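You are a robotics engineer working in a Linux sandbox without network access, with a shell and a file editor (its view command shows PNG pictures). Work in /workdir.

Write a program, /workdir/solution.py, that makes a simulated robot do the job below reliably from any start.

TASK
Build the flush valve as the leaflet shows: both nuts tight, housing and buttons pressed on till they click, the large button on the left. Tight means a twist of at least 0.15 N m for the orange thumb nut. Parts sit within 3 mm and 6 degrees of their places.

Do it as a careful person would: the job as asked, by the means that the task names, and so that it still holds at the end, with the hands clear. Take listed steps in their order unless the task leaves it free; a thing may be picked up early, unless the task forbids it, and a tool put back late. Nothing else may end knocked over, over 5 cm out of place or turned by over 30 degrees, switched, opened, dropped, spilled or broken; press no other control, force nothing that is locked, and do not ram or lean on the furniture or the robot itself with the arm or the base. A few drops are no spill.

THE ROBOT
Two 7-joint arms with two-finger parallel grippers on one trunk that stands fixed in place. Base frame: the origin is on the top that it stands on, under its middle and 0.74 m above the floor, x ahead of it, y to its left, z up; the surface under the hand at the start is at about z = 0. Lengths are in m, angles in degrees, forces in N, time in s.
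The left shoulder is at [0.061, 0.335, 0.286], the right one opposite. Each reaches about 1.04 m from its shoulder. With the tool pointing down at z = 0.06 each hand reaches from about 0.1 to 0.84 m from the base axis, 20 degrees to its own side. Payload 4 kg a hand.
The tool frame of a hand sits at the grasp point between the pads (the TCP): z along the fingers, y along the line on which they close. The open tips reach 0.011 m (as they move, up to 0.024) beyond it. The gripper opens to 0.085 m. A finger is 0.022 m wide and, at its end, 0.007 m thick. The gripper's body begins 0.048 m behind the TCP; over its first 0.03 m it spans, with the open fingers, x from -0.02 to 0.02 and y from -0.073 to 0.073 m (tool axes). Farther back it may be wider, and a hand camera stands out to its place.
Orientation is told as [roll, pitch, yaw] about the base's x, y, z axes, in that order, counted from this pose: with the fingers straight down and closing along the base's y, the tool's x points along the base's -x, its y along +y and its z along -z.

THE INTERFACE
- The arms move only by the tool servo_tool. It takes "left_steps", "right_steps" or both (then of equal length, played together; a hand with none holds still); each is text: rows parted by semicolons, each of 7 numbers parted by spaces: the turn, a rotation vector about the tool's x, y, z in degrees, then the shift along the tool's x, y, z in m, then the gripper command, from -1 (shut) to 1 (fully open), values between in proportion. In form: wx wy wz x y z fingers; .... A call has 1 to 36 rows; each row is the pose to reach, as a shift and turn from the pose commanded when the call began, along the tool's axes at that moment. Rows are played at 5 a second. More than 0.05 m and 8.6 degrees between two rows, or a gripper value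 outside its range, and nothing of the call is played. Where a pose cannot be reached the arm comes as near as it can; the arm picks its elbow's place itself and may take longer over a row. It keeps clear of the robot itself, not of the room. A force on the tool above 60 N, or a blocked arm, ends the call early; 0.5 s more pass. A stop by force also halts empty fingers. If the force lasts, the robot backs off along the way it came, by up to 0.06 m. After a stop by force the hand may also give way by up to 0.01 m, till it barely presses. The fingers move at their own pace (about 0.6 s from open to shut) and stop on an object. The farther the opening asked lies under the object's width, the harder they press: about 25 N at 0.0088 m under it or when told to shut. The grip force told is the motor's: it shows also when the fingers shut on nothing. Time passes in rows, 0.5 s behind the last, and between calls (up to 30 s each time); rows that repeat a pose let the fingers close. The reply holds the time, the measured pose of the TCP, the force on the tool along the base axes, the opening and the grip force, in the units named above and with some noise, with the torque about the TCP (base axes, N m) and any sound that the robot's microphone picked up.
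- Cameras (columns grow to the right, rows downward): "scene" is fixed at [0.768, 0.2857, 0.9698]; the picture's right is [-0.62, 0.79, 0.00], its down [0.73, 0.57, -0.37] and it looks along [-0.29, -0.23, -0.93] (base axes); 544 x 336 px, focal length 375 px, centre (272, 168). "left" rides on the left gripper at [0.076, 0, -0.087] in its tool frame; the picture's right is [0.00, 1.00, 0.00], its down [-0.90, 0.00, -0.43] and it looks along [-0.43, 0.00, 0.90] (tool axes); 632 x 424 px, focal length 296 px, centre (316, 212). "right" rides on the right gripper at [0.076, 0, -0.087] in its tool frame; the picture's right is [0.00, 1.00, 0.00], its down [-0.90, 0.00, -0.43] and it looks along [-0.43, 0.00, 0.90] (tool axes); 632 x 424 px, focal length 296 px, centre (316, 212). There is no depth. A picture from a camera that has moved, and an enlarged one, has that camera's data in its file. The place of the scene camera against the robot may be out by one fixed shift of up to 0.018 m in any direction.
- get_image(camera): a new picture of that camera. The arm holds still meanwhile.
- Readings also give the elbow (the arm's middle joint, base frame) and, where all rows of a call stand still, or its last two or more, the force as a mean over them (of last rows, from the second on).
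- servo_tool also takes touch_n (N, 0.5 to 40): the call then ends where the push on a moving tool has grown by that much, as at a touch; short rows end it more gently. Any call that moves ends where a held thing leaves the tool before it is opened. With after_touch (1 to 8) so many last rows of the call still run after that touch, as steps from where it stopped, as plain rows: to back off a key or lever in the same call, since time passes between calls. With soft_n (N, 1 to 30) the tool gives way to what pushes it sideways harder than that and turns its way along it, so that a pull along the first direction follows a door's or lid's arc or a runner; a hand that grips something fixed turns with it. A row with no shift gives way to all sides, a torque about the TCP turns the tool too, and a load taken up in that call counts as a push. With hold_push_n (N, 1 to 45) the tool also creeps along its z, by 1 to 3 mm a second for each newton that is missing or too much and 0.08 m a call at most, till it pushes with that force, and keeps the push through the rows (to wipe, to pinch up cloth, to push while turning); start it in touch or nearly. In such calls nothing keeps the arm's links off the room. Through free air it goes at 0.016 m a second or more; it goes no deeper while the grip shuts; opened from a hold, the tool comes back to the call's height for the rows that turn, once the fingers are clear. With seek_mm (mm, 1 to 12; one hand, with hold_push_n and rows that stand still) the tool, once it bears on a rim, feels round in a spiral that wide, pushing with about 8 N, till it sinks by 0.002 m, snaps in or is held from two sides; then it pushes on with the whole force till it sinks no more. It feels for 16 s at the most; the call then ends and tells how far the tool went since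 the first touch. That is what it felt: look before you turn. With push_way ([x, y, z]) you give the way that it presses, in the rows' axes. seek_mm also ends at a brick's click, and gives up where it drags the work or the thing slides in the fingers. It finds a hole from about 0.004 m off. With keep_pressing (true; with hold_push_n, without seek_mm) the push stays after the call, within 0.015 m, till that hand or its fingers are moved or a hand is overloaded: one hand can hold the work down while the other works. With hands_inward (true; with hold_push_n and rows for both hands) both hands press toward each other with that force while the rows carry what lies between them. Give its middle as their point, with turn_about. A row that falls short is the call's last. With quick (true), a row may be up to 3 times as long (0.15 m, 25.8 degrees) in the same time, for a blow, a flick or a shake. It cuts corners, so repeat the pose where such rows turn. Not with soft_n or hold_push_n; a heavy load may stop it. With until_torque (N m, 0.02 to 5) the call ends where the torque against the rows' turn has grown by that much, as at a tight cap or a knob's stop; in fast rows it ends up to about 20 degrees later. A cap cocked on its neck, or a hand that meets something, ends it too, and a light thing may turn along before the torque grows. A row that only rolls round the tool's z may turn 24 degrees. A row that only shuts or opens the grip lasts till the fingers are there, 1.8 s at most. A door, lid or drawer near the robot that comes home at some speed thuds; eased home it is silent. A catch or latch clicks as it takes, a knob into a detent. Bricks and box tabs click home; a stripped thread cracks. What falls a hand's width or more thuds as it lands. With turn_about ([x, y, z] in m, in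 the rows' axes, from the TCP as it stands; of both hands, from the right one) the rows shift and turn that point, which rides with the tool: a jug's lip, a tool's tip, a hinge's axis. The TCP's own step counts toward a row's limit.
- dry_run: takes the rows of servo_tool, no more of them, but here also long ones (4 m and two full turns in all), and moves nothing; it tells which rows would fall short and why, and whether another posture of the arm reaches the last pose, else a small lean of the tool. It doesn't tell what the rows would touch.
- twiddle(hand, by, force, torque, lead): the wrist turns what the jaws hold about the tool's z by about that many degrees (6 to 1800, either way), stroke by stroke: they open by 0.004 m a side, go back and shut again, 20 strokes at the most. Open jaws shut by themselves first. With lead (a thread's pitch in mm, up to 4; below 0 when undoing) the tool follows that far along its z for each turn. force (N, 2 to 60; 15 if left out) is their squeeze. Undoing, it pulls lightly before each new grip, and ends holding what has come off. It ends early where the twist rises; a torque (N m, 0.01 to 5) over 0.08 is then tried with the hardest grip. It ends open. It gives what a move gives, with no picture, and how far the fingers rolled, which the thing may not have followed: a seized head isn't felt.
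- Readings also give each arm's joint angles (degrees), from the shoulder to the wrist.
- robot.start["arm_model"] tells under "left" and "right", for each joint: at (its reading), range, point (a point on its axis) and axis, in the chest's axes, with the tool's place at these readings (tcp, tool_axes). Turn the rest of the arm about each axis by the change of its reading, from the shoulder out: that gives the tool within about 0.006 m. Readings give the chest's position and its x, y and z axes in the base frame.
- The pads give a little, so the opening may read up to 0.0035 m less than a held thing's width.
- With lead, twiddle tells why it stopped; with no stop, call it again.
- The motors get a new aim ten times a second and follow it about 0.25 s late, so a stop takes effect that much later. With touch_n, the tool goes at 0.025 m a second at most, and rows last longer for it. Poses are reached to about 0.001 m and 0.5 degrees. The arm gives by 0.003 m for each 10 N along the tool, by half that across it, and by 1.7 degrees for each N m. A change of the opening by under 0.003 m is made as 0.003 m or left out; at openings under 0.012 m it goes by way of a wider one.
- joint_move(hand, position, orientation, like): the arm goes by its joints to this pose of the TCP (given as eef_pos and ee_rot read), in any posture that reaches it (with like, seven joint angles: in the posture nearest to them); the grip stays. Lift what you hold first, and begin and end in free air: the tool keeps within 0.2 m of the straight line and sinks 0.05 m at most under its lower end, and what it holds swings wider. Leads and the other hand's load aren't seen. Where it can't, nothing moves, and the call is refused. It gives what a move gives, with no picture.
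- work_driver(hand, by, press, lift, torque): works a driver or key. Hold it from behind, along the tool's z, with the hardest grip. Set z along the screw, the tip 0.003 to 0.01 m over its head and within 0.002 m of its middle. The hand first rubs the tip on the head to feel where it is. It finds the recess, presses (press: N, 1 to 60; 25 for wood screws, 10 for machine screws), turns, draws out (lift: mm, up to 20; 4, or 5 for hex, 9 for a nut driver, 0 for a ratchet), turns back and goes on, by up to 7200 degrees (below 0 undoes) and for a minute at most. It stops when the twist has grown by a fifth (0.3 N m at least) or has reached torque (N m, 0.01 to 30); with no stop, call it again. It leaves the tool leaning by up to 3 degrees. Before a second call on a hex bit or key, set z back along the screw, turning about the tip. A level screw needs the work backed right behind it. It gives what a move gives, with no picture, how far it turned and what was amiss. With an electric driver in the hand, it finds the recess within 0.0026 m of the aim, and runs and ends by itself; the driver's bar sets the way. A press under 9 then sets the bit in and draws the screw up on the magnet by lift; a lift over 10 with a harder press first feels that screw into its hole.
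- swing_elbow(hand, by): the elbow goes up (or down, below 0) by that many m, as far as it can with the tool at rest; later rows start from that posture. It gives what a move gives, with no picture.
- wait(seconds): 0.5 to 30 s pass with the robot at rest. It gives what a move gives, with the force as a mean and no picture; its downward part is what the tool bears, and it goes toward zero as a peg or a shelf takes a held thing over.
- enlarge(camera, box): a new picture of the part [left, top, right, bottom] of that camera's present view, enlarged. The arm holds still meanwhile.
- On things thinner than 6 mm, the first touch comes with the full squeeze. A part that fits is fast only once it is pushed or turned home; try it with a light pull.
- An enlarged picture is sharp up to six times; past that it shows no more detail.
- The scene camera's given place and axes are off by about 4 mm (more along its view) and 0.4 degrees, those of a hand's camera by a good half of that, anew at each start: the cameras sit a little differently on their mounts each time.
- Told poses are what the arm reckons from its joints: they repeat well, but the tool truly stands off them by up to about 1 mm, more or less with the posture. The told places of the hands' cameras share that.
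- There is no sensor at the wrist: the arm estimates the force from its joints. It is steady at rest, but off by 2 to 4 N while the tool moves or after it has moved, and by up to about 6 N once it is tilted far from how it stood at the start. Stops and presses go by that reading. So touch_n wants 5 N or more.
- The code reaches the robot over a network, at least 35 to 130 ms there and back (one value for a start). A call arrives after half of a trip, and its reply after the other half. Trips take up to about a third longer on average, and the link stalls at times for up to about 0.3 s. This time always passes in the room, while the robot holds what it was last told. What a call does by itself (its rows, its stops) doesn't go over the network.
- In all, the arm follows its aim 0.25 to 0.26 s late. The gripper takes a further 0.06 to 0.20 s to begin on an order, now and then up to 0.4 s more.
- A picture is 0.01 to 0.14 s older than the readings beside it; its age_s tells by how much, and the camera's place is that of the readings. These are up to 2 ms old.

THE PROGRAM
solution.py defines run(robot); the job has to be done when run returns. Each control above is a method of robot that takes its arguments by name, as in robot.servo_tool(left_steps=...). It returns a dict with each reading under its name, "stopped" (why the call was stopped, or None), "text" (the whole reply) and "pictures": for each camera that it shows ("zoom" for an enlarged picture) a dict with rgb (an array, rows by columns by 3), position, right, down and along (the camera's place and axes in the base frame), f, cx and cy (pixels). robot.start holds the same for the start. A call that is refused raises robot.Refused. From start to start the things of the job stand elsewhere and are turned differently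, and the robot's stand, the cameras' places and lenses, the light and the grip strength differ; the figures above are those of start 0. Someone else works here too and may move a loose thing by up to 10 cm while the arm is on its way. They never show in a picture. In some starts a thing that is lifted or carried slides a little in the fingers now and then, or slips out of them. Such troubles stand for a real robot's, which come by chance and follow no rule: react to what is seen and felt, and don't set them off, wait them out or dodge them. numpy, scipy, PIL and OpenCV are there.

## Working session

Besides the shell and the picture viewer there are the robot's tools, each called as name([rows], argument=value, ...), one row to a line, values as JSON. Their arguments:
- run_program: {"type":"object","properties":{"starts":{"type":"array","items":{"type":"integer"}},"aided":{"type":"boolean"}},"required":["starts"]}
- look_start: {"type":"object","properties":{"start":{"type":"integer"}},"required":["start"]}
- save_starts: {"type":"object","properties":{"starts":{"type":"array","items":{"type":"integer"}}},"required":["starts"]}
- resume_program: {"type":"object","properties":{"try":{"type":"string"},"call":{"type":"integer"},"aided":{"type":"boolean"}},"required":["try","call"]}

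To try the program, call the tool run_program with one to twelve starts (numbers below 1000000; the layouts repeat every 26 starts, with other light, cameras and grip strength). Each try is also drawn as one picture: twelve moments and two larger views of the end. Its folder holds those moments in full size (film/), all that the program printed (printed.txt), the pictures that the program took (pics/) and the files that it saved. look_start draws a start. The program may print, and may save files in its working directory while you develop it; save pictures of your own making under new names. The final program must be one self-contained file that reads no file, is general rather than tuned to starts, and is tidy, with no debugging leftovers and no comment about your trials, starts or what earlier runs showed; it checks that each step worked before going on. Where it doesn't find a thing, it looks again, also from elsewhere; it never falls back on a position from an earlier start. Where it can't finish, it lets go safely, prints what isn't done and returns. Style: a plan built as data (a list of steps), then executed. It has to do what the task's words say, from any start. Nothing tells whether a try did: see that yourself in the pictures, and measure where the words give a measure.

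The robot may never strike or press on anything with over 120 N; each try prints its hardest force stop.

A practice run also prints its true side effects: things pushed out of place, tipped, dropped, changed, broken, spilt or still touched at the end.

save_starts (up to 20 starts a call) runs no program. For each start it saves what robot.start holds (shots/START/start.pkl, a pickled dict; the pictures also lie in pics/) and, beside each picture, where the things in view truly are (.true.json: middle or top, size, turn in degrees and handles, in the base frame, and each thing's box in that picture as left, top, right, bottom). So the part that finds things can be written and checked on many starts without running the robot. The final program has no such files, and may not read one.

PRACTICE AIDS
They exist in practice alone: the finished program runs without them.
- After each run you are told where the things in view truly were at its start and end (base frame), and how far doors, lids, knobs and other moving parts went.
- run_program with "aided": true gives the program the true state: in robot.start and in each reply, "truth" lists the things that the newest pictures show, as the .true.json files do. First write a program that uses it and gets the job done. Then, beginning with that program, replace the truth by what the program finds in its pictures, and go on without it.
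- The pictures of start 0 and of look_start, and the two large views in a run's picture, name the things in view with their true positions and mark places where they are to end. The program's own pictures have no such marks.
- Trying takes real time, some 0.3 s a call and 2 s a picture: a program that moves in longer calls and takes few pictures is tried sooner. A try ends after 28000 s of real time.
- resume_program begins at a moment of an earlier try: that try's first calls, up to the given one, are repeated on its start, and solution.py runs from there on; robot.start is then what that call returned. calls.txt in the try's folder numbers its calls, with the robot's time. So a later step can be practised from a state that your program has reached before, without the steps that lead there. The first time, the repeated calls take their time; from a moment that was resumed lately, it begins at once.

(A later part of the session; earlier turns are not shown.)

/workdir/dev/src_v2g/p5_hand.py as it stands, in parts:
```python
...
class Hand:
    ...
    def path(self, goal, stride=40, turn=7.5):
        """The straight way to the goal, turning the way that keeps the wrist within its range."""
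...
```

run_program(starts=[126,127,128,129,130,131,132,133,134,135,136,137])

```text
start 126: the program ran to its end; ended at 1084 s after 579 calls; force stops 0; side effects: none; picture: runs/042_start126/film.png
truly, at the start (base frame, m): red valve seal middle [0.545, -0.13, 0.022], turned 90.0 degrees; grey overflow tube middle [0.375, -0.13, 0.085], turned 90.0 degrees; large blue float middle [0.46, -0.13, 0.025], turned 90.0 degrees; small green float middle [0.55, 0.155, 0.022], turned 90.0 degrees; yellow guide bridge middle [0.505, -0.247, 0.022], turned 180.0 degrees; black top bridge middle [0.505, 0.29, 0.03], turned 180.0 degrees; white spacer sleeve middle [0.375, -0.21, 0.04], turned 90.0 degrees; white spacer sleeve middle [0.375, -0.275, 0.04], turned 90.0 degrees; orange thumb nut middle [0.475, 0.15, 0.018], turned 90.0 degrees; orange thumb nut middle [0.475, 0.212, 0.018], turned 90.0 degrees; white button housing middle [0.38, 0.165, 0.024], turned 90.0 degrees; large chrome button middle [0.375, 0.243, 0.021], turned 90.0 degrees; small chrome button middle [0.375, 0.301, 0.021], turned 90.0 degrees; valve seat middle [0.46, 0.015, 0.099], turned 90.0 degrees; flush valve kit board middle [0.46, 0.015, 0.012], turned 90.0 degrees; valve leaflet middle [0.176, -0.037, 0.133], turned 92.0 degrees
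truly, at the end (base frame, m): red valve seal middle [0.459, 0.014, 0.054], turned 60.0 degrees; grey overflow tube middle [0.459, 0.015, 0.114], turned 135.0 degrees; large blue float middle [0.46, 0.015, 0.076], turned 90.0 degrees; small green float middle [0.459, 0.015, 0.118], turned 132.0 degrees; yellow guide bridge middle [0.46, 0.015, 0.102], turned -91.0 degrees; black top bridge middle [0.46, 0.014, 0.178], turned -90.0 degrees; white spacer sleeve middle [0.46, -0.041, 0.136], turned 135.0 degrees; white spacer sleeve middle [0.46, 0.071, 0.136], turned 137.0 degrees; orange thumb nut middle [0.46, 0.071, 0.182], turned -129.0 degrees; orange thumb nut middle [0.46, -0.041, 0.182], turned -85.0 degrees; white button housing middle [0.46, 0.014, 0.188], turned 90.0 degrees; large chrome button middle [0.46, 0.002, 0.206], turned 90.0 degrees; small chrome button middle [0.46, 0.031, 0.206], turned 180.0 degrees; bathroom cleaner spray middle [0.387, -0.722, 0.25], turned -8.0 degrees; teal work t-shirt middle [0.239, -0.444, 0.046], its own corners (two of the hem, then the upper outer ends) [[0.196, -0.542, 0.002], [0.214, -0.51, 0.001], [0.279, -0.54, 0.031], [0.264, -0.54, 0.004]], the middle of its top edge [0.261, -0.385, 0.079], 12% lying open; orange towel middle [0.258, 0.469, 0.023], its own corners [[0.282, 0.514, 0.003], [0.149, 0.585, 0.011], [0.145, 0.519, 0.025], [0.395, 0.458, 0.003]], 26% lying open
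The valve is built.

start 127: the program ran to its end; ended at 1096 s after 578 calls; force stops 0; side effects: none; picture: runs/042_start127/film.png
truly, at the start (base frame, m): red valve seal middle [0.545, -0.08, 0.022], turned 90.0 degrees; grey overflow tube middle [0.375, -0.08, 0.085], turned 90.0 degrees; large blue float middle [0.46, -0.08, 0.025], turned 90.0 degrees; small green float middle [0.55, 0.205, 0.022], turned 90.0 degrees; yellow guide bridge middle [0.505, -0.197, 0.022], turned 180.0 degrees; black top bridge middle [0.505, 0.34, 0.03], turned 180.0 degrees; white spacer sleeve middle [0.375, -0.16, 0.04], turned 90.0 degrees; white spacer sleeve middle [0.375, -0.225, 0.04], turned 90.0 degrees; orange thumb nut middle [0.475, 0.2, 0.018], turned 90.0 degrees; orange thumb nut middle [0.475, 0.262, 0.018], turned 90.0 degrees; white button housing middle [0.38, 0.215, 0.024], turned 90.0 degrees; large chrome button middle [0.375, 0.293, 0.021], turned 90.0 degrees; small chrome button middle [0.375, 0.351, 0.021], turned 90.0 degrees; valve seat middle [0.46, 0.065, 0.099], turned 90.0 degrees; flush valve kit board middle [0.46, 0.065, 0.012], turned 90.0 degrees; valve leaflet middle [0.18, 0.003, 0.133], turned 91.0 degrees
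truly, at the end (base frame, m): red valve seal middle [0.459, 0.065, 0.054], turned 30.0 degrees; grey overflow tube middle [0.46, 0.065, 0.114], turned 45.0 degrees; large blue float middle [0.461, 0.065, 0.076], turned 90.0 degrees; small green float middle [0.461, 0.065, 0.118], turned 143.0 degrees; yellow guide bridge middle [0.461, 0.065, 0.102], turned 90.0 degrees; black top bridge middle [0.461, 0.065, 0.178], turned -90.0 degrees; white spacer sleeve middle [0.461, 0.009, 0.136], turned 30.0 degrees; white spacer sleeve middle [0.461, 0.121, 0.136], turned 30.0 degrees; orange thumb nut middle [0.46, 0.121, 0.182], turned -130.0 degrees; orange thumb nut middle [0.46, 0.009, 0.182], turned -87.0 degrees; white button housing middle [0.461, 0.065, 0.188], turned 90.0 degrees; large chrome button middle [0.461, 0.052, 0.206], turned 90.0 degrees; small chrome button middle [0.461, 0.081, 0.206], turned -180.0 degrees; bathroom cleaner spray middle [0.387, -0.672, 0.25], turned -8.0 degrees; sanitiser spray middle [0.258, -0.681, 0.25], turned -5.0 degrees; teal work t-shirt middle [0.239, -0.394, 0.046], its own corners (two of the hem, then the upper outer ends) [[0.196, -0.492, 0.002], [0.214, -0.46, 0.001], [0.279, -0.49, 0.031], [0.264, -0.49, 0.004]], the middle of its top edge [0.261, -0.335, 0.079], 12% lying open
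The valve is built.

start 128: the program ran to its end; ended at 1162 s after 601 calls; force stops 0; side effects: none; picture: runs/042_start128/film.png
truly, at the start (base frame, m): red valve seal middle [0.545, -0.18, 0.022], turned 90.0 degrees; grey overflow tube middle [0.375, -0.18, 0.085], turned 90.0 degrees; large blue float middle [0.46, -0.18, 0.025], turned 90.0 degrees; small green float middle [0.55, 0.105, 0.022], turned 90.0 degrees; yellow guide bridge middle [0.505, -0.297, 0.022], turned 180.0 degrees; black top bridge middle [0.505, 0.24, 0.03], turned 180.0 degrees; white spacer sleeve middle [0.375, -0.26, 0.04], turned 90.0 degrees; white spacer sleeve middle [0.375, -0.325, 0.04], turned 90.0 degrees; orange thumb nut middle [0.475, 0.1, 0.018], turned 90.0 degrees; orange thumb nut middle [0.475, 0.162, 0.018], turned 90.0 degrees; white button housing middle [0.38, 0.115, 0.024], turned 90.0 degrees; large chrome button middle [0.375, 0.193, 0.021], turned 90.0 degrees; small chrome button middle [0.375, 0.251, 0.021], turned 90.0 degrees; valve seat middle [0.46, -0.035, 0.099], turned 90.0 degrees; flush valve kit board middle [0.46, -0.035, 0.012], turned 90.0 degrees; valve leaflet middle [0.191, -0.057, 0.133], turned 92.0 degrees
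truly, at the end (base frame, m): red valve seal middle [0.46, -0.036, 0.054], turned 59.0 degrees; grey overflow tube middle [0.46, -0.035, 0.114], turned 135.0 degrees; large blue float middle [0.459, -0.035, 0.076], turned 90.0 degrees; small green float middle [0.459, -0.036, 0.118], turned 143.0 degrees; yellow guide bridge middle [0.46, -0.035, 0.102], turned -90.0 degrees; black top bridge middle [0.46, -0.035, 0.178], turned -90.0 degrees; white spacer sleeve middle [0.46, -0.091, 0.136], turned 150.0 degrees; white spacer sleeve middle [0.46, 0.021, 0.136], turned 142.0 degrees; orange thumb nut middle [0.46, 0.021, 0.182], turned -130.0 degrees; orange thumb nut middle [0.46, -0.091, 0.182], turned -83.0 degrees; white button housing middle [0.46, -0.035, 0.188], turned 90.0 degrees; large chrome button middle [0.46, -0.048, 0.206], turned 90.0 degrees; small chrome button middle [0.46, -0.019, 0.206], turned -180.0 degrees; orange towel middle [0.258, 0.419, 0.023], its own corners [[0.282, 0.464, 0.003], [0.149, 0.535, 0.011], [0.145, 0.469, 0.025], [0.395, 0.408, 0.003]], 26% lying open; teal work t-shirt middle [0.239, -0.494, 0.046], its own corners (two of the hem, then the upper outer ends) [[0.196, -0.592, 0.002], [0.214, -0.56, 0.001], [0.279, -0.59, 0.031], [0.264, -0.59, 0.004]], the middle of its top edge [0.261, -0.435, 0.079], 12% lying open; bathroom cleaner spray middle [0.387, -0.772, 0.25], turned -8.0 degrees
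Trying again: the button housing is not where it was.
The valve is built.

start 129: the program ran to its end; ended at 1199 s after 630 calls; force stops 0; side effects: none; picture: runs/042_start129/film.png
truly, at the start (base frame, m): red valve seal middle [0.545, -0.18, 0.022], turned 90.0 degrees; grey overflow tube middle [0.375, -0.18, 0.085], turned 90.0 degrees; large blue float middle [0.46, -0.18, 0.025], turned 90.0 degrees; small green float middle [0.55, 0.105, 0.022], turned 90.0 degrees; yellow guide bridge middle [0.505, -0.297, 0.022], turned 180.0 degrees; black top bridge middle [0.505, 0.24, 0.03], turned 180.0 degrees; white spacer sleeve middle [0.375, -0.26, 0.04], turned 90.0 degrees; white spacer sleeve middle [0.375, -0.325, 0.04], turned 90.0 degrees; orange thumb nut middle [0.475, 0.1, 0.018], turned 90.0 degrees; orange thumb nut middle [0.475, 0.162, 0.018], turned 90.0 degrees; white button housing middle [0.38, 0.115, 0.024], turned 90.0 degrees; large chrome button middle [0.375, 0.193, 0.021], turned 90.0 degrees; small chrome button middle [0.375, 0.251, 0.021], turned 90.0 degrees; valve seat middle [0.46, -0.035, 0.099], turned 90.0 degrees; flush valve kit board middle [0.46, -0.035, 0.012], turned 90.0 degrees; valve leaflet middle [0.188, 0.048, 0.133], turned 94.0 degrees
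truly, at the end (base frame, m): red valve seal middle [0.46, -0.035, 0.054], turned 59.0 degrees; grey overflow tube middle [0.461, -0.036, 0.114], turned 45.0 degrees; large blue float middle [0.46, -0.037, 0.076], turned 89.0 degrees; small green float middle [0.461, -0.035, 0.118], turned 143.0 degrees; yellow guide bridge middle [0.461, -0.035, 0.102], turned -90.0 degrees; black top bridge middle [0.461, -0.035, 0.178], turned -90.0 degrees; white spacer sleeve middle [0.46, -0.092, 0.136], turned 150.0 degrees; white spacer sleeve middle [0.461, 0.021, 0.136], turned 150.0 degrees; orange thumb nut middle [0.46, 0.021, 0.182], turned -131.0 degrees; orange thumb nut middle [0.461, -0.091, 0.182], turned -97.0 degrees; white button housing middle [0.461, -0.035, 0.188], turned 90.0 degrees; large chrome button middle [0.461, -0.048, 0.206], turned 90.0 degrees; small chrome button middle [0.461, -0.019, 0.206], turned 179.0 degrees; orange towel middle [0.258, 0.419, 0.023], its own corners [[0.282, 0.464, 0.003], [0.149, 0.535, 0.011], [0.145, 0.469, 0.025], [0.395, 0.408, 0.003]], 26% lying open; teal work t-shirt middle [0.239, -0.494, 0.046], its own corners (two of the hem, then the upper outer ends) [[0.196, -0.592, 0.002], [0.214, -0.56, 0.001], [0.279, -0.59, 0.031], [0.264, -0.59, 0.004]], the middle of its top edge [0.261, -0.435, 0.079], 12% lying open; bathroom cleaner spray middle [0.387, -0.772, 0.25], turned -8.0 degrees
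Trying again: the thumb nut is not where it was.
The valve is built.

start 130: the program ran to its end; ended at 1083 s after 586 calls; force stops 0; side effects: none; picture: runs/042_start130/film.png
truly, at the start (base frame, m): red valve seal middle [0.545, -0.08, 0.022], turned 90.0 degrees; grey overflow tube middle [0.375, -0.08, 0.085], turned 90.0 degrees; large blue float middle [0.46, -0.08, 0.025], turned 90.0 degrees; small green float middle [0.55, 0.205, 0.022], turned 90.0 degrees; yellow guide bridge middle [0.505, -0.197, 0.022], turned 180.0 degrees; black top bridge middle [0.505, 0.34, 0.03], turned 180.0 degrees; white spacer sleeve middle [0.375, -0.16, 0.04], turned 90.0 degrees; white spacer sleeve middle [0.375, -0.225, 0.04], turned 90.0 degrees; orange thumb nut middle [0.475, 0.2, 0.018], turned 90.0 degrees; orange thumb nut middle [0.475, 0.262, 0.018], turned 90.0 degrees; white button housing middle [0.38, 0.215, 0.024], turned 90.0 degrees; large chrome button middle [0.375, 0.293, 0.021], turned 90.0 degrees; small chrome button middle [0.375, 0.351, 0.021], turned 90.0 degrees; valve leaflet middle [0.163, 0.008, 0.133], turned 92.0 degrees; valve seat middle [0.46, 0.065, 0.099], turned 90.0 degrees; flush valve kit board middle [0.46, 0.065, 0.012], turned 90.0 degrees
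truly, at the end (base frame, m): red valve seal middle [0.461, 0.064, 0.054], turned 120.0 degrees; grey overflow tube middle [0.46, 0.065, 0.114], turned 45.0 degrees; large blue float middle [0.46, 0.064, 0.076], turned 91.0 degrees; small green float middle [0.46, 0.065, 0.118], turned 38.0 degrees; yellow guide bridge middle [0.46, 0.065, 0.102], turned 90.0 degrees; black top bridge middle [0.46, 0.066, 0.178], turned 90.0 degrees; white spacer sleeve middle [0.461, 0.009, 0.136], turned 150.0 degrees; white spacer sleeve middle [0.46, 0.121, 0.136], turned 143.0 degrees; orange thumb nut middle [0.46, 0.121, 0.182], turned -133.0 degrees; orange thumb nut middle [0.46, 0.009, 0.182], turned -86.0 degrees; white button housing middle [0.46, 0.066, 0.188], turned 90.0 degrees; large chrome button middle [0.46, 0.053, 0.206], turned 90.0 degrees; small chrome button middle [0.46, 0.082, 0.206], turned 180.0 degrees; bathroom cleaner spray middle [0.387, -0.672, 0.25], turned -8.0 degrees; sanitiser spray middle [0.258, -0.681, 0.25], turned -5.0 degrees; teal work t-shirt middle [0.239, -0.394, 0.046], its own corners (two of the hem, then the upper outer ends) [[0.196, -0.492, 0.002], [0.214, -0.46, 0.001], [0.279, -0.49, 0.031], [0.264, -0.49, 0.004]], the middle of its top edge [0.261, -0.335, 0.079], 12% lying open
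The valve is built.

start 131: the program ran to its end; ended at 1097 s after 581 calls; force stops 0; side effects: none; picture: runs/042_start131/film.png
truly, at the start (base frame, m): red valve seal middle [0.545, -0.18, 0.022], turned 90.0 degrees; grey overflow tube middle [0.375, -0.18, 0.085], turned 90.0 degrees; large blue float middle [0.46, -0.18, 0.025], turned 90.0 degrees; small green float middle [0.55, 0.105, 0.022], turned 90.0 degrees; yellow guide bridge middle [0.505, -0.297, 0.022], turned 180.0 degrees; black top bridge middle [0.505, 0.24, 0.03], turned -180.0 degrees; white spacer sleeve middle [0.375, -0.26, 0.04], turned 90.0 degrees; white spacer sleeve middle [0.375, -0.325, 0.04], turned 90.0 degrees; orange thumb nut middle [0.475, 0.1, 0.018], turned 90.0 degrees; orange thumb nut middle [0.475, 0.162, 0.018], turned 90.0 degrees; white button housing middle [0.38, 0.115, 0.024], turned 90.0 degrees; large chrome button middle [0.375, 0.193, 0.021], turned 90.0 degrees; small chrome button middle [0.375, 0.251, 0.021], turned 90.0 degrees; valve seat middle [0.46, -0.035, 0.099], turned 90.0 degrees; flush valve kit board middle [0.46, -0.035, 0.012], turned 90.0 degrees; orange towel middle [0.258, 0.42, 0.023], its own corners [[0.282, 0.464, 0.003], [0.149, 0.535, 0.011], [0.145, 0.469, 0.025], [0.395, 0.408, 0.003]], 26% lying open
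truly, at the end (base frame, m): red valve seal middle [0.459, -0.035, 0.054], turned 60.0 degrees; grey overflow tube middle [0.459, -0.035, 0.114], turned 135.0 degrees; large blue float middle [0.459, -0.035, 0.076], turned 90.0 degrees; small green float middle [0.459, -0.034, 0.118], turned 143.0 degrees; yellow guide bridge middle [0.46, -0.036, 0.102], turned -90.0 degrees; black top bridge middle [0.459, -0.035, 0.178], turned -90.0 degrees; white spacer sleeve middle [0.46, -0.091, 0.136], turned 30.0 degrees; white spacer sleeve middle [0.46, 0.02, 0.136], turned 150.0 degrees; orange thumb nut middle [0.46, 0.021, 0.182], turned 43.0 degrees; orange thumb nut middle [0.46, -0.091, 0.182], turned -84.0 degrees; white button housing middle [0.459, -0.035, 0.188], turned 90.0 degrees; large chrome button middle [0.459, -0.048, 0.206], turned 90.0 degrees; small chrome button middle [0.459, -0.019, 0.206], turned -180.0 degrees; orange towel middle [0.258, 0.42, 0.023], its own corners [[0.282, 0.464, 0.003], [0.149, 0.535, 0.011], [0.145, 0.469, 0.025], [0.395, 0.408, 0.003]], 26% lying open; teal work t-shirt middle [0.239, -0.494, 0.046], its own corners (two of the hem, then the upper outer ends) [[0.196, -0.592, 0.002], [0.215, -0.56, 0.001], [0.279, -0.59, 0.031], [0.264, -0.59, 0.004]], the middle of its top edge [0.261, -0.435, 0.079], 12% lying open; bathroom cleaner spray middle [0.387, -0.772, 0.25], turned -8.0 degrees
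The valve is built.

start 132: the program ran to its end; ended at 1130 s after 608 calls; force stops 0; side effects: none; picture: runs/042_start132/film.png
truly, at the start (base frame, m): red valve seal middle [0.545, -0.18, 0.022], turned 90.0 degrees; grey overflow tube middle [0.375, -0.18, 0.085], turned 90.0 degrees; large blue float middle [0.46, -0.18, 0.025], turned 90.0 degrees; small green float middle [0.55, 0.105, 0.022], turned 90.0 degrees; yellow guide bridge middle [0.505, -0.297, 0.022], turned 180.0 degrees; black top bridge middle [0.505, 0.24, 0.03], turned -180.0 degrees; white spacer sleeve middle [0.375, -0.26, 0.04], turned 90.0 degrees; white spacer sleeve middle [0.375, -0.325, 0.04], turned 90.0 degrees; orange thumb nut middle [0.475, 0.1, 0.018], turned 90.0 degrees; orange thumb nut middle [0.475, 0.162, 0.018], turned 90.0 degrees; white button housing middle [0.38, 0.115, 0.024], turned 90.0 degrees; large chrome button middle [0.375, 0.193, 0.021], turned 90.0 degrees; small chrome button middle [0.375, 0.251, 0.021], turned 90.0 degrees; valve seat middle [0.46, -0.035, 0.099], turned 90.0 degrees; flush valve kit board middle [0.46, -0.035, 0.012], turned 90.0 degrees; orange towel middle [0.258, 0.42, 0.023], its own corners [[0.282, 0.464, 0.003], [0.149, 0.535, 0.011], [0.145, 0.469, 0.025], [0.395, 0.408, 0.003]], 26% lying open
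truly, at the end (base frame, m): red valve seal middle [0.46, -0.035, 0.054], turned 94.0 degrees; grey overflow tube middle [0.46, -0.034, 0.114], turned 127.0 degrees; large blue float middle [0.46, -0.034, 0.076], turned 89.0 degrees; small green float middle [0.46, -0.035, 0.118], turned 142.0 degrees; yellow guide bridge middle [0.46, -0.035, 0.102], turned -90.0 degrees; black top bridge middle [0.461, -0.035, 0.178], turned -90.0 degrees; white spacer sleeve middle [0.46, -0.091, 0.136], turned 142.0 degrees; orange thumb nut middle [0.46, 0.021, 0.182], turned -131.0 degrees; orange thumb nut middle [0.46, -0.091, 0.182], turned -86.0 degrees; white button housing middle [0.461, -0.035, 0.188], turned 90.0 degrees; large chrome button middle [0.461, -0.048, 0.206], turned 90.0 degrees; small chrome button middle [0.461, -0.019, 0.206], turned 0.0 degrees; orange towel middle [0.258, 0.42, 0.023], its own corners [[0.282, 0.464, 0.003], [0.149, 0.535, 0.011], [0.145, 0.469, 0.025], [0.395, 0.408, 0.003]], 26% lying open; teal work t-shirt middle [0.239, -0.494, 0.046], its own corners (two of the hem, then the upper outer ends) [[0.196, -0.592, 0.002], [0.215, -0.56, 0.001], [0.279, -0.59, 0.031], [0.264, -0.59, 0.004]], the middle of its top edge [0.261, -0.435, 0.079], 12% lying open; bathroom cleaner spray middle [0.387, -0.772, 0.25], turned -8.0 degrees; sanitiser spray middle [0.258, -0.781, 0.25], turned -5.0 degrees
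Trying again: the part slipped out of the fingers.
The valve is built.

start 133: the program ran to its end; ended at 1082 s after 589 calls; force stops 0; side effects: none; picture: runs/042_start133/film.png
truly, at the start (base frame, m): red valve seal middle [0.545, -0.18, 0.022], turned 90.0 degrees; grey overflow tube middle [0.375, -0.18, 0.085], turned 90.0 degrees; large blue float middle [0.46, -0.18, 0.025], turned 90.0 degrees; small green float middle [0.55, 0.105, 0.022], turned 90.0 degrees; yellow guide bridge middle [0.505, -0.297, 0.022], turned 180.0 degrees; black top bridge middle [0.505, 0.24, 0.03], turned -180.0 degrees; white spacer sleeve middle [0.375, -0.26, 0.04], turned 90.0 degrees; white spacer sleeve middle [0.375, -0.325, 0.04], turned 90.0 degrees; orange thumb nut middle [0.475, 0.1, 0.018], turned 90.0 degrees; orange thumb nut middle [0.475, 0.162, 0.018], turned 90.0 degrees; white button housing middle [0.38, 0.115, 0.024], turned 90.0 degrees; large chrome button middle [0.375, 0.193, 0.021], turned 90.0 degrees; small chrome button middle [0.375, 0.251, 0.021], turned 90.0 degrees; valve seat middle [0.46, -0.035, 0.099], turned 90.0 degrees; flush valve kit board middle [0.46, -0.035, 0.012], turned 90.0 degrees; valve leaflet middle [0.179, -0.043, 0.133], turned 95.0 degrees
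truly, at the end (base frame, m): red valve seal middle [0.459, -0.035, 0.054], turned 60.0 degrees; grey overflow tube middle [0.46, -0.036, 0.114], turned 45.0 degrees; large blue float middle [0.46, -0.035, 0.076], turned 90.0 degrees; small green float middle [0.46, -0.035, 0.118], turned 143.0 degrees; yellow guide bridge middle [0.46, -0.036, 0.102], turned 90.0 degrees; black top bridge middle [0.46, -0.036, 0.178], turned -90.0 degrees; white spacer sleeve middle [0.461, -0.091, 0.136], turned 150.0 degrees; white spacer sleeve middle [0.46, 0.021, 0.136], turned 30.0 degrees; orange thumb nut middle [0.46, 0.021, 0.182], turned -130.0 degrees; orange thumb nut middle [0.46, -0.091, 0.182], turned -86.0 degrees; white button housing middle [0.46, -0.036, 0.188], turned 90.0 degrees; large chrome button middle [0.46, -0.048, 0.206], turned 90.0 degrees; small chrome button middle [0.46, -0.019, 0.206], turned 173.0 degrees; orange towel middle [0.258, 0.42, 0.023], its own corners [[0.282, 0.464, 0.003], [0.149, 0.535, 0.011], [0.145, 0.469, 0.025], [0.395, 0.408, 0.003]], 26% lying open; teal work t-shirt middle [0.239, -0.494, 0.046], its own corners (two of the hem, then the upper outer ends) [[0.196, -0.592, 0.002], [0.215, -0.56, 0.001], [0.279, -0.59, 0.031], [0.264, -0.59, 0.004]], the middle of its top edge [0.261, -0.435, 0.079], 12% lying open; bathroom cleaner spray middle [0.387, -0.772, 0.25], turned -8.0 degrees
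The valve is built.

start 134: the program ran to its end; ended at 1080 s after 588 calls; force stops 0; side effects: none; picture: runs/042_start134/film.png
truly, at the start (base frame, m): red valve seal middle [0.545, -0.08, 0.022], turned 90.0 degrees; grey overflow tube middle [0.375, -0.08, 0.085], turned 90.0 degrees; large blue float middle [0.46, -0.08, 0.025], turned 90.0 degrees; small green float middle [0.55, 0.205, 0.022], turned 90.0 degrees; yellow guide bridge middle [0.505, -0.197, 0.022], turned 180.0 degrees; black top bridge middle [0.505, 0.34, 0.03], turned 180.0 degrees; white spacer sleeve middle [0.375, -0.16, 0.04], turned 90.0 degrees; white spacer sleeve middle [0.375, -0.225, 0.04], turned 90.0 degrees; orange thumb nut middle [0.475, 0.2, 0.018], turned 90.0 degrees; orange thumb nut middle [0.475, 0.262, 0.018], turned 90.0 degrees; white button housing middle [0.38, 0.215, 0.024], turned 90.0 degrees; large chrome button middle [0.375, 0.293, 0.021], turned 90.0 degrees; small chrome button middle [0.375, 0.351, 0.021], turned 90.0 degrees; valve leaflet middle [0.167, -0.023, 0.133], turned 92.0 degrees; valve seat middle [0.46, 0.065, 0.099], turned 90.0 degrees; flush valve kit board middle [0.46, 0.065, 0.012], turned 90.0 degrees
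truly, at the end (base frame, m): red valve seal middle [0.459, 0.065, 0.054], turned 59.0 degrees; grey overflow tube middle [0.461, 0.064, 0.114], turned 127.0 degrees; large blue float middle [0.461, 0.064, 0.076], turned 90.0 degrees; small green float middle [0.46, 0.064, 0.118], turned 38.0 degrees; yellow guide bridge middle [0.46, 0.065, 0.102], turned 90.0 degrees; black top bridge middle [0.461, 0.065, 0.178], turned 90.0 degrees; white spacer sleeve middle [0.461, 0.009, 0.136], turned 30.0 degrees; white spacer sleeve middle [0.46, 0.121, 0.136], turned 143.0 degrees; orange thumb nut middle [0.46, 0.121, 0.182], turned -130.0 degrees; orange thumb nut middle [0.46, 0.009, 0.182], turned -86.0 degrees; white button housing middle [0.461, 0.065, 0.188], turned 90.0 degrees; large chrome button middle [0.461, 0.052, 0.206], turned 90.0 degrees; small chrome button middle [0.461, 0.081, 0.206], turned 180.0 degrees; bathroom cleaner spray middle [0.387, -0.672, 0.25], turned -8.0 degrees; sanitiser spray middle [0.258, -0.681, 0.25], turned -5.0 degrees; teal work t-shirt middle [0.239, -0.394, 0.046], its own corners (two of the hem, then the upper outer ends) [[0.196, -0.492, 0.002], [0.214, -0.46, 0.001], [0.279, -0.49, 0.031], [0.264, -0.49, 0.004]], the middle of its top edge [0.261, -0.335, 0.079], 12% lying open
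The valve is built.

start 135: the program ran to its end; ended at 1108 s after 588 calls; force stops 0; side effects: none; picture: runs/042_start135/film.png
truly, at the start (base frame, m): red valve seal middle [0.545, -0.18, 0.022], turned 90.0 degrees; grey overflow tube middle [0.375, -0.18, 0.085], turned 90.0 degrees; large blue float middle [0.46, -0.18, 0.025], turned 90.0 degrees; small green float middle [0.55, 0.105, 0.022], turned 90.0 degrees; yellow guide bridge middle [0.505, -0.297, 0.022], turned 180.0 degrees; black top bridge middle [0.505, 0.24, 0.03], turned -180.0 degrees; white spacer sleeve middle [0.375, -0.26, 0.04], turned 90.0 degrees; white spacer sleeve middle [0.375, -0.325, 0.04], turned 90.0 degrees; orange thumb nut middle [0.475, 0.1, 0.018], turned 90.0 degrees; orange thumb nut middle [0.475, 0.162, 0.018], turned 90.0 degrees; white button housing middle [0.38, 0.115, 0.024], turned 90.0 degrees; large chrome button middle [0.375, 0.193, 0.021], turned 90.0 degrees; small chrome button middle [0.375, 0.251, 0.021], turned 90.0 degrees; valve leaflet middle [0.178, 0.056, 0.133], turned 94.0 degrees; valve seat middle [0.46, -0.035, 0.099], turned 90.0 degrees; flush valve kit board middle [0.46, -0.035, 0.012], turned 90.0 degrees
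truly, at the end (base frame, m): red valve seal middle [0.46, -0.035, 0.054], turned 61.0 degrees; grey overflow tube middle [0.461, -0.035, 0.114], turned 135.0 degrees; large blue float middle [0.461, -0.035, 0.076], turned 91.0 degrees; small green float middle [0.461, -0.035, 0.118], turned 38.0 degrees; yellow guide bridge middle [0.46, -0.035, 0.102], turned 90.0 degrees; black top bridge middle [0.46, -0.035, 0.178], turned 90.0 degrees; white spacer sleeve middle [0.46, -0.091, 0.136], turned 30.0 degrees; white spacer sleeve middle [0.46, 0.02, 0.136], turned 150.0 degrees; orange thumb nut middle [0.46, 0.021, 0.182], turned -132.0 degrees; orange thumb nut middle [0.46, -0.091, 0.182], turned -83.0 degrees; white button housing middle [0.46, -0.035, 0.188], turned 90.0 degrees; large chrome button middle [0.46, -0.048, 0.206], turned 90.0 degrees; small chrome button middle [0.46, -0.019, 0.206], turned 180.0 degrees; orange towel middle [0.258, 0.42, 0.023], its own corners [[0.282, 0.464, 0.003], [0.149, 0.535, 0.011], [0.145, 0.469, 0.025], [0.395, 0.408, 0.003]], 26% lying open; teal work t-shirt middle [0.239, -0.494, 0.046], its own corners (two of the hem, then the upper outer ends) [[0.196, -0.592, 0.002], [0.215, -0.56, 0.001], [0.279, -0.59, 0.031], [0.264, -0.59, 0.004]], the middle of its top edge [0.261, -0.435, 0.079], 12% lying open; bathroom cleaner spray middle [0.387, -0.772, 0.25], turned -8.0 degrees
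The valve is built.

start 136: the program ran to its end; ended at 1057 s after 575 calls; force stops 0; side effects: none; picture: runs/042_start136/film.png
truly, at the start (base frame, m): red valve seal middle [0.545, -0.18, 0.022], turned 90.0 degrees; grey overflow tube middle [0.375, -0.18, 0.085], turned 90.0 degrees; large blue float middle [0.46, -0.18, 0.025], turned 90.0 degrees; small green float middle [0.55, 0.105, 0.022], turned 90.0 degrees; yellow guide bridge middle [0.505, -0.297, 0.022], turned 180.0 degrees; black top bridge middle [0.505, 0.24, 0.03], turned -180.0 degrees; white spacer sleeve middle [0.375, -0.26, 0.04], turned 90.0 degrees; white spacer sleeve middle [0.375, -0.325, 0.04], turned 90.0 degrees; orange thumb nut middle [0.475, 0.1, 0.018], turned 90.0 degrees; orange thumb nut middle [0.475, 0.162, 0.018], turned 90.0 degrees; white button housing middle [0.38, 0.115, 0.024], turned 90.0 degrees; large chrome button middle [0.375, 0.193, 0.021], turned 90.0 degrees; small chrome button middle [0.375, 0.251, 0.021], turned 90.0 degrees; valve seat middle [0.46, -0.035, 0.099], turned 90.0 degrees; flush valve kit board middle [0.46, -0.035, 0.012], turned 90.0 degrees; orange towel middle [0.258, 0.42, 0.023], its own corners [[0.282, 0.464, 0.003], [0.149, 0.535, 0.011], [0.145, 0.469, 0.025], [0.395, 0.408, 0.003]], 26% lying open
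truly, at the end (base frame, m): red valve seal middle [0.461, -0.036, 0.054], turned 119.0 degrees; grey overflow tube middle [0.461, -0.035, 0.114], turned 46.0 degrees; large blue float middle [0.461, -0.035, 0.076], turned 90.0 degrees; small green float middle [0.461, -0.035, 0.118], turned 143.0 degrees; yellow guide bridge middle [0.461, -0.035, 0.102], turned -89.0 degrees; black top bridge middle [0.461, -0.036, 0.178], turned 91.0 degrees; white spacer sleeve middle [0.462, -0.092, 0.136], turned 150.0 degrees; white spacer sleeve middle [0.461, 0.02, 0.136], turned 150.0 degrees; orange thumb nut middle [0.46, 0.021, 0.182], turned -131.0 degrees; orange thumb nut middle [0.461, -0.091, 0.182], turned -81.0 degrees; white button housing middle [0.461, -0.036, 0.188], turned 91.0 degrees; large chrome button middle [0.461, -0.048, 0.206], turned 90.0 degrees; small chrome button middle [0.461, -0.019, 0.206], turned 180.0 degrees; orange towel middle [0.258, 0.42, 0.023], its own corners [[0.282, 0.464, 0.003], [0.149, 0.535, 0.011], [0.145, 0.469, 0.025], [0.395, 0.408, 0.003]], 26% lying open; teal work t-shirt middle [0.239, -0.494, 0.046], its own corners (two of the hem, then the upper outer ends) [[0.196, -0.592, 0.002], [0.215, -0.56, 0.001], [0.279, -0.59, 0.031], [0.264, -0.59, 0.004]], the middle of its top edge [0.261, -0.435, 0.079], 12% lying open; bathroom cleaner spray middle [0.387, -0.772, 0.25], turned -8.0 degrees
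The valve is built.

start 137: the program ran to its end; ended at 1051 s after 576 calls; force stops 0; side effects: none; picture: runs/042_start137/film.png
truly, at the start (base frame, m): red valve seal middle [0.545, -0.18, 0.022], turned 90.0 degrees; grey overflow tube middle [0.375, -0.18, 0.085], turned 90.0 degrees; large blue float middle [0.46, -0.18, 0.025], turned 90.0 degrees; small green float middle [0.55, 0.105, 0.022], turned 90.0 degrees; yellow guide bridge middle [0.505, -0.297, 0.022], turned 180.0 degrees; black top bridge middle [0.505, 0.24, 0.03], turned 180.0 degrees; white spacer sleeve middle [0.375, -0.26, 0.04], turned 90.0 degrees; white spacer sleeve middle [0.375, -0.325, 0.04], turned 90.0 degrees; orange thumb nut middle [0.475, 0.1, 0.018], turned 90.0 degrees; orange thumb nut middle [0.475, 0.162, 0.018], turned 90.0 degrees; white button housing middle [0.38, 0.115, 0.024], turned 90.0 degrees; large chrome button middle [0.375, 0.193, 0.021], turned 90.0 degrees; small chrome button middle [0.375, 0.251, 0.021], turned 90.0 degrees; valve seat middle [0.46, -0.035, 0.099], turned 90.0 degrees; flush valve kit board middle [0.46, -0.035, 0.012], turned 90.0 degrees; valve leaflet middle [0.183, 0.013, 0.133], turned 94.0 degrees
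truly, at the end (base frame, m): red valve seal middle [0.46, -0.035, 0.054], turned 60.0 degrees; grey overflow tube middle [0.461, -0.035, 0.114], turned 134.0 degrees; large blue float middle [0.46, -0.036, 0.076], turned 89.0 degrees; small green float middle [0.46, -0.036, 0.118], turned 143.0 degrees; yellow guide bridge middle [0.46, -0.035, 0.102], turned -90.0 degrees; black top bridge middle [0.461, -0.035, 0.178], turned 90.0 degrees; white spacer sleeve middle [0.46, -0.091, 0.136], turned 150.0 degrees; white spacer sleeve middle [0.46, 0.021, 0.136], turned 37.0 degrees; orange thumb nut middle [0.46, 0.021, 0.182], turned -131.0 degrees; orange thumb nut middle [0.46, -0.091, 0.182], turned -88.0 degrees; white button housing middle [0.461, -0.035, 0.188], turned 90.0 degrees; large chrome button middle [0.461, -0.048, 0.206], turned 90.0 degrees; small chrome button middle [0.461, -0.019, 0.206], turned -180.0 degrees; orange towel middle [0.258, 0.419, 0.023], its own corners [[0.282, 0.464, 0.003], [0.149, 0.535, 0.011], [0.145, 0.469, 0.025], [0.395, 0.408, 0.003]], 26% lying open; teal work t-shirt middle [0.239, -0.494, 0.046], its own corners (two of the hem, then the upper outer ends) [[0.196, -0.592, 0.002], [0.214, -0.56, 0.001], [0.279, -0.59, 0.031], [0.264, -0.59, 0.004]], the middle of its top edge [0.261, -0.435, 0.079], 12% lying open; bathroom cleaner spray middle [0.387, -0.772, 0.25], turned -8.0 degrees
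The valve is built.
```

```bash
cd /workdir && cmp solution.py dev/solution_042.py && echo same && wc -l solution.py && ls runs/042_start132 && cat runs/042_start132/printed.txt | tail -40; for s in 128 129; do echo == $s; cat runs/042_start$s/printed.txt | tail -20; done
```

```text
same
1518 solution.py
calls.txt
film
film.png
pics
printed.txt
solution.py
Trying again: the part slipped out of the fingers.
The valve is built.
== 128
Trying again: the button housing is not where it was.
The valve is built.
== 129
Trying again: the thumb nut is not where it was.
The valve is built.
```

View /workdir/runs/042_start132/film.png

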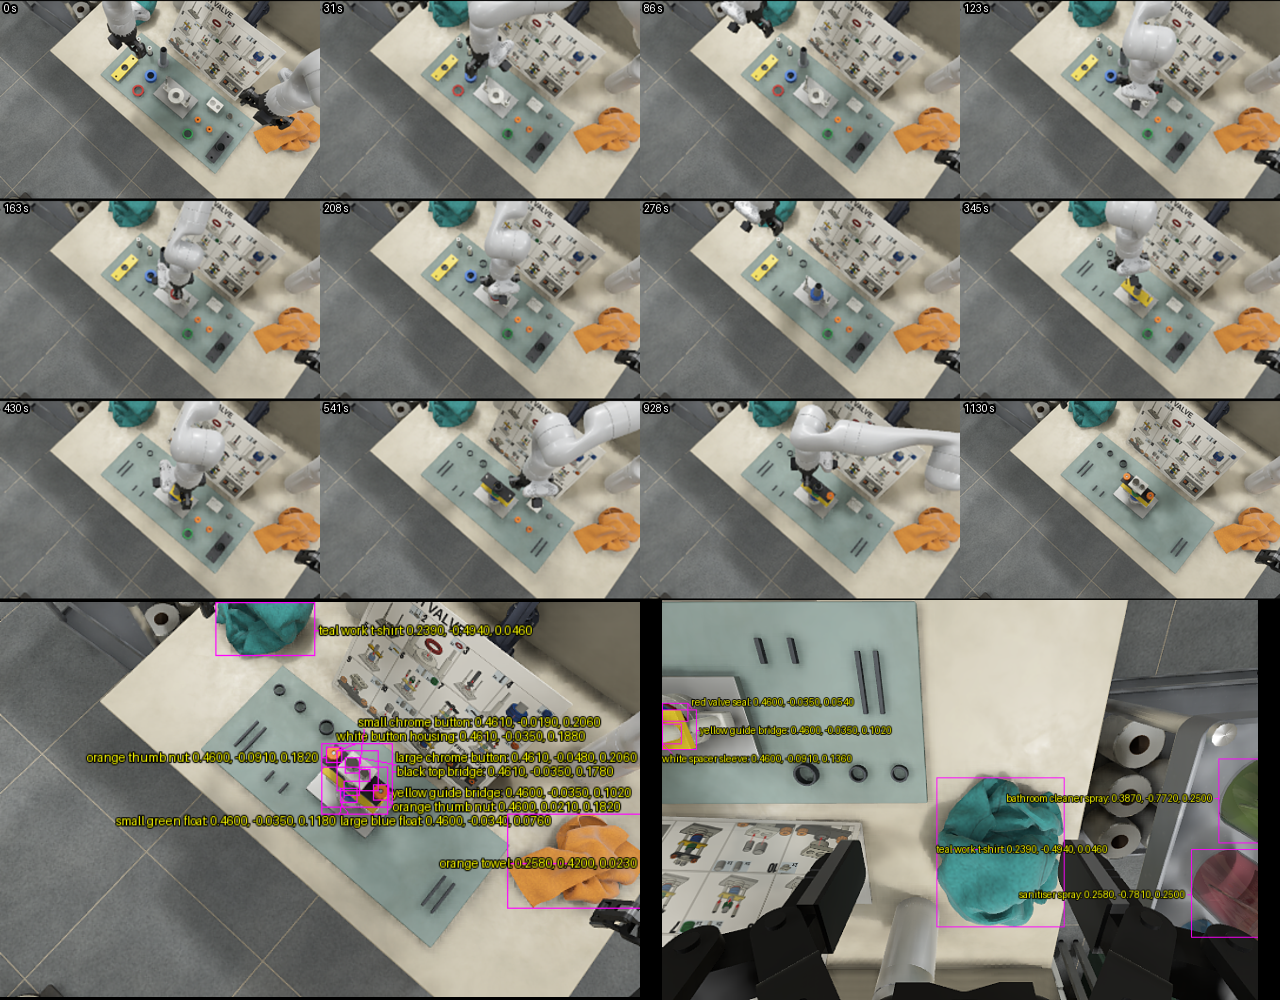

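```bash
cd /workdir && ls runs/042_start132/film runs/042_start132/pics | head -150; wc -l runs/042_start132/calls.txt; grep -n -i -E "left the|leaves|slip|thud|lost" runs/042_start132/calls.txt | head; sed -n 1,5p runs/042_start132/calls.txt | cut -c1-300
```

```text
runs/042_start132/film:
00_0s.png
01_31s.png
02_86s.png
03_123s.png
04_163s.png
05_208s.png
06_276s.png
07_345s.png
08_430s.png
09_541s.png
10_928s.png
11_1130s.png

runs/042_start132/pics:
000_left.json
000_left.png
000_right.json
000_right.png
000_scene.json
000_scene.png
010_left.json
010_left.png
014_zoom.json
014_zoom.png
017_zoom.json
017_zoom.png
021_zoom.json
021_zoom.png
024_left.json
024_left.png
028_left.json
028_left.png
031_left.json
031_left.png
036_right.json
036_right.png
040_zoom.json
040_zoom.png
043_zoom.json
043_zoom.png
047_zoom.json
047_zoom.png
050_right.json
050_right.png
054_right.json
054_right.png
057_right.json
057_right.png
061_zoom.json
061_zoom.png
065_zoom.json
065_zoom.png
070_zoom.json
070_zoom.png
074_zoom.json
074_zoom.png
081_right.json
081_right.png
085_zoom.json
085_zoom.png
088_zoom.json
088_zoom.png
092_zoom.json
092_zoom.png
096_zoom.json
096_zoom.png
100_zoom.json
100_zoom.png
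104_zoom.json
104_zoom.png
109_zoom.json
109_zoom.png
113_zoom.json
113_zoom.png
118_zoom.json
118_zoom.png
132_zoom.json
132_zoom.png
135_zoom.json
135_zoom.png
138_zoom.json
138_zoom.png
142_zoom.json
142_zoom.png
146_zoom.json
146_zoom.png
150_zoom.json
150_zoom.png
155_zoom.json
155_zoom.png
159_zoom.json
159_zoom.png
163_zoom.json
163_zoom.png
174_zoom.json
174_zoom.png
178_zoom.json
178_zoom.png
181_zoom.json
181_zoom.png
184_zoom.json
184_zoom.png
189_zoom.json
189_zoom.png
193_zoom.json
193_zoom.png
197_zoom.json
197_zoom.png
202_zoom.json
202_zoom.png
206_zoom.json
206_zoom.png
217_zoom.json
217_zoom.png
220_zoom.json
220_zoom.png
223_zoom.json
223_zoom.png
227_zoom.json
227_zoom.png
231_zoom.json
231_zoom.png
235_zoom.json
235_zoom.png
239_zoom.json
239_zoom.png
244_zoom.json
244_zoom.png
248_zoom.json
248_zoom.png
259_zoom.json
259_zoom.png
262_zoom.json
262_zoom.png
265_zoom.json
265_zoom.png
269_zoom.json
269_zoom.png
273_zoom.json
273_zoom.png
277_zoom.json
277_zoom.png
281_zoom.json
281_zoom.png
285_zoom.json
285_zoom.png
290_zoom.json
290_zoom.png
303_zoom.json
608 runs/042_start132/calls.txt
1 2.3 s swing_elbow
2 7.3 s servo_tool
3 8.4 s servo_tool
4 10.3 s swing_elbow
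5 15.2 s servo_tool
```

```bash
cd /workdir && grep -n -i -E "left|large" solution.py | head -60; sed -n 1,30p solution.py
```

```text
220:LARGE_HOLE, SMALL_HOLE = -12.5, 16.5    # along the housing, from its middle
278:BLUE_FLOAT = Kind("large float", (ring(27, 15.25, 0, 30, 0.3),), "blue", width=54, tips=11)
291:    Solid((60, 46), 21, 28, holes=((LARGE_HOLE, 12.7), (SMALL_HOLE, 9.2))), ring(22.8, 19.6, 0, 17),
294:LARGE_BUTTON = Kind("large button", (
746:        self.robot, self.name, self.side = robot, name, 1 if name == "left" else -1
825:        if "left the tool" in stopped or (self.load and self.opening < self.load.kind.width - 6):
856:        """Left alone, the elbow wanders sideways till it hangs low or a joint is at its end."""
925:        """A new view: all that the camera sees, or enlarged to the part around these points."""
929:            picture = self.robot.enlarge(camera=self.name, box=box)["pictures"]["zoom"]
1012:# The seat's x runs from left to right for someone who faces the leaflet.
1025:    Step(LARGE_BUTTON, "press_on", HOUSING, entry=192, home=185, x=LARGE_HOLE, lead_in=3),
1036:def without(things, *left_out):
1037:    return [thing for thing in things if thing not in left_out]
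1043:        self.left, self.right = self.hands = Hand(robot, "left"), Hand(robot, "right")
1078:        return self.call_on(self.left if beside > 0 else self.right)
1168:        """Three enlarged views of the guesses, from where the first of them is least hidden."""
1419:            if self.left.clicked or self.right.clicked:
1488:        self.left.clicked = self.right.clicked = False
1508:        job.find_leaflet(job.survey(job.left) + job.survey(job.right))
"""Builds the flush valve as its leaflet shows.

Lengths are in millimetres and angles in degrees, except where the robot is spoken to. The parts
are found by matching the edges of their known shapes in the pictures of the hand cameras.
"""
from contextlib import suppress
from dataclasses import dataclass
from functools import cached_property
from itertools import islice, product

import cv2
import numpy as np
from scipy.fft import fft2, ifft2
from scipy.spatial import cKDTree
from scipy.spatial.transform import Rotation


class Setback(Exception):
    """Something did not work out; the step may be tried again."""


class ShortFall(Setback):
    """An arm did not get where it was sent."""


class Defeat(Exception):
    """The job cannot be finished."""


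# ---------------------------------------------------------------- geometry
```

```bash
cd /workdir && sed -n 1008,1034p solution.py; ls runs/042_start132/pics/*.png | xargs -n1 basename | tr '\n' ' ' | fold -w 200; python3 - <<'E'
from PIL import Image
a=Image.open('runs/042_start132/film/11_1130s.png'); print(a.size)
E
```

```text
    lead_in: float = 8  # how far below the entry it is surely on
    floor: float = 135  # the TCP can go no lower; from there the part slides by itself


# The seat's x runs from left to right for someone who faces the leaflet.
PLAN = [
    Step(SEAL, "slide_on", SEAT, entry=45.3, home=40, floor=69.7),
    Step(TUBE, "slide_on", SEAT, entry=45.3, home=29),
    Step(BLUE_FLOAT, "slide_on", TUBE, entry=178, home=51),
    Step(GUIDE_BRIDGE, "slide_on", SEAT, entry=178, home=88),
    Step(SLEEVE, "slide_on", SEAT, entry=178, home=96, x=-STUD),
    Step(SLEEVE, "slide_on", SEAT, entry=178, home=96, x=STUD),
    Step(GREEN_FLOAT, "slide_on", TUBE, entry=178, home=96),
    Step(TOP_BRIDGE, "slide_on", SEAT, entry=178, home=156),
    Step(NUT, "screw_on", SEAT, entry=178, home=164, x=STUD, lead_in=4),
    Step(NUT, "screw_on", SEAT, entry=178, home=164, x=-STUD, lead_in=4),
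    Step(HOUSING, "press_on", TOP_BRIDGE, entry=180, home=164, lead_in=5),
    Step(LARGE_BUTTON, "press_on", HOUSING, entry=192, home=185, x=LARGE_HOLE, lead_in=3),
    Step(SMALL_BUTTON, "press_on", HOUSING, entry=192, home=185, x=SMALL_HOLE, lead_in=3),
]
TIGHT = 0.28            # N m, with a margin over the 0.15 that is asked
THREAD_PITCH = 1.25
PRESSES = 16, 22, 24, 28    # N, tried in turn till the part clicks
ATTEMPTS = 14           # for each step


# ---------------------------------------------------------------- the job
000_left.png 000_right.png 000_scene.png 010_left.png 014_zoom.png 017_zoom.png 021_zoom.png 024_left.png 028_left.png 031_left.png 036_right.png 040_zoom.png 043_zoom.png 047_zoom.png 050_right.png 0
54_right.png 057_right.png 061_zoom.png 065_zoom.png 070_zoom.png 074_zoom.png 081_right.png 085_zoom.png 088_zoom.png 092_zoom.png 096_zoom.png 100_zoom.png 104_zoom.png 109_zoom.png 113_zoom.png 118
_zoom.png 132_zoom.png 135_zoom.png 138_zoom.png 142_zoom.png 146_zoom.png 150_zoom.png 155_zoom.png 159_zoom.png 163_zoom.png 174_zoom.png 178_zoom.png 181_zoom.png 184_zoom.png 189_zoom.png 193_zoom
.png 197_zoom.png 202_zoom.png 206_zoom.png 217_zoom.png 220_zoom.png 223_zoom.png 227_zoom.png 231_zoom.png 235_zoom.png 239_zoom.png 244_zoom.png 248_zoom.png 259_zoom.png 262_zoom.png 265_zoom.png 
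269_zoom.png 273_zoom.png 277_zoom.png 281_zoom.png 285_zoom.png 290_zoom.png 303_zoom.png 306_zoom.png 309_zoom.png 313_zoom.png 318_zoom.png 322_zoom.png 326_zoom.png 330_zoom.png 334_zoom.png 345_z
oom.png 348_zoom.png 351_zoom.png 357_zoom.png 361_zoom.png 365_zoom.png 369_zoom.png 374_zoom.png 378_zoom.png 388_zoom.png 391_zoom.png 395_zoom.png 398_zoom.png 402_zoom.png 406_zoom.png 410_zoom.p
ng 415_zoom.png 419_zoom.png 429_zoom.png 432_zoom.png 435_zoom.png 439_zoom.png 443_zoom.png 447_zoom.png 451_zoom.png 455_zoom.png 459_zoom.png 477_zoom.png 480_zoom.png 483_zoom.png 486_zoom.png 49
0_zoom.png 494_zoom.png 498_zoom.png 502_zoom.png 506_zoom.png 523_zoom.png 526_zoom.png 529_zoom.png 532_zoom.png 536_zoom.png 540_zoom.png 544_zoom.png 548_zoom.png 552_zoom.png 567_zoom.png 571_zoo
m.png 574_zoom.png 577_zoom.png 581_zoom.png 585_zoom.png 589_zoom.png 593_zoom.png 597_zoom.png 607_zoom.png 610_zoom.png 613_zoom.png 617_zoom.png 621_zoom.png 625_zoom.png 629_zoom.png 633_zoom.png
 637_zoom.png 647_zoom.png 650_zoom.png 653_zoom.png (640, 400)
```

```bash
cd /workdir && mkdir -p /tmp/v && python3 - <<'E'
from PIL import Image, ImageDraw
import glob,os
fs=sorted(glob.glob('runs/042_start132/pics/*_zoom.png'))
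fs=[f for f in fs if int(os.path.basename(f)[:3])>=259]
W,H=160,120
n=len(fs); cols=10; rows=(n+cols-1)//cols
im=Image.new('RGB',(cols*W,rows*H))
d=ImageDraw.Draw(im)
for i,f in enumerate(fs):
    a=Image.open(f).convert('RGB'); a.thumbnail((W,H))
    im.paste(a,((i%cols)*W,(i//cols)*H)); d.text(((i%cols)*W+2,(i//cols)*H+2),os.path.basename(f)[:3],fill=(255,255,0))
im.save('/tmp/v/s132.png'); print(im.size)
im=Image.new('RGB',(1280,500))
for i,k in enumerate(['647','653']):
    a=Image.open(f'runs/042_start132/pics/{k}_zoom.png').convert('RGB'); a.thumbnail((640,500)); im.paste(a,(640*i,0))
im.save('/tmp/v/e132.png')
E
```

```text
(1600, 1080)
```

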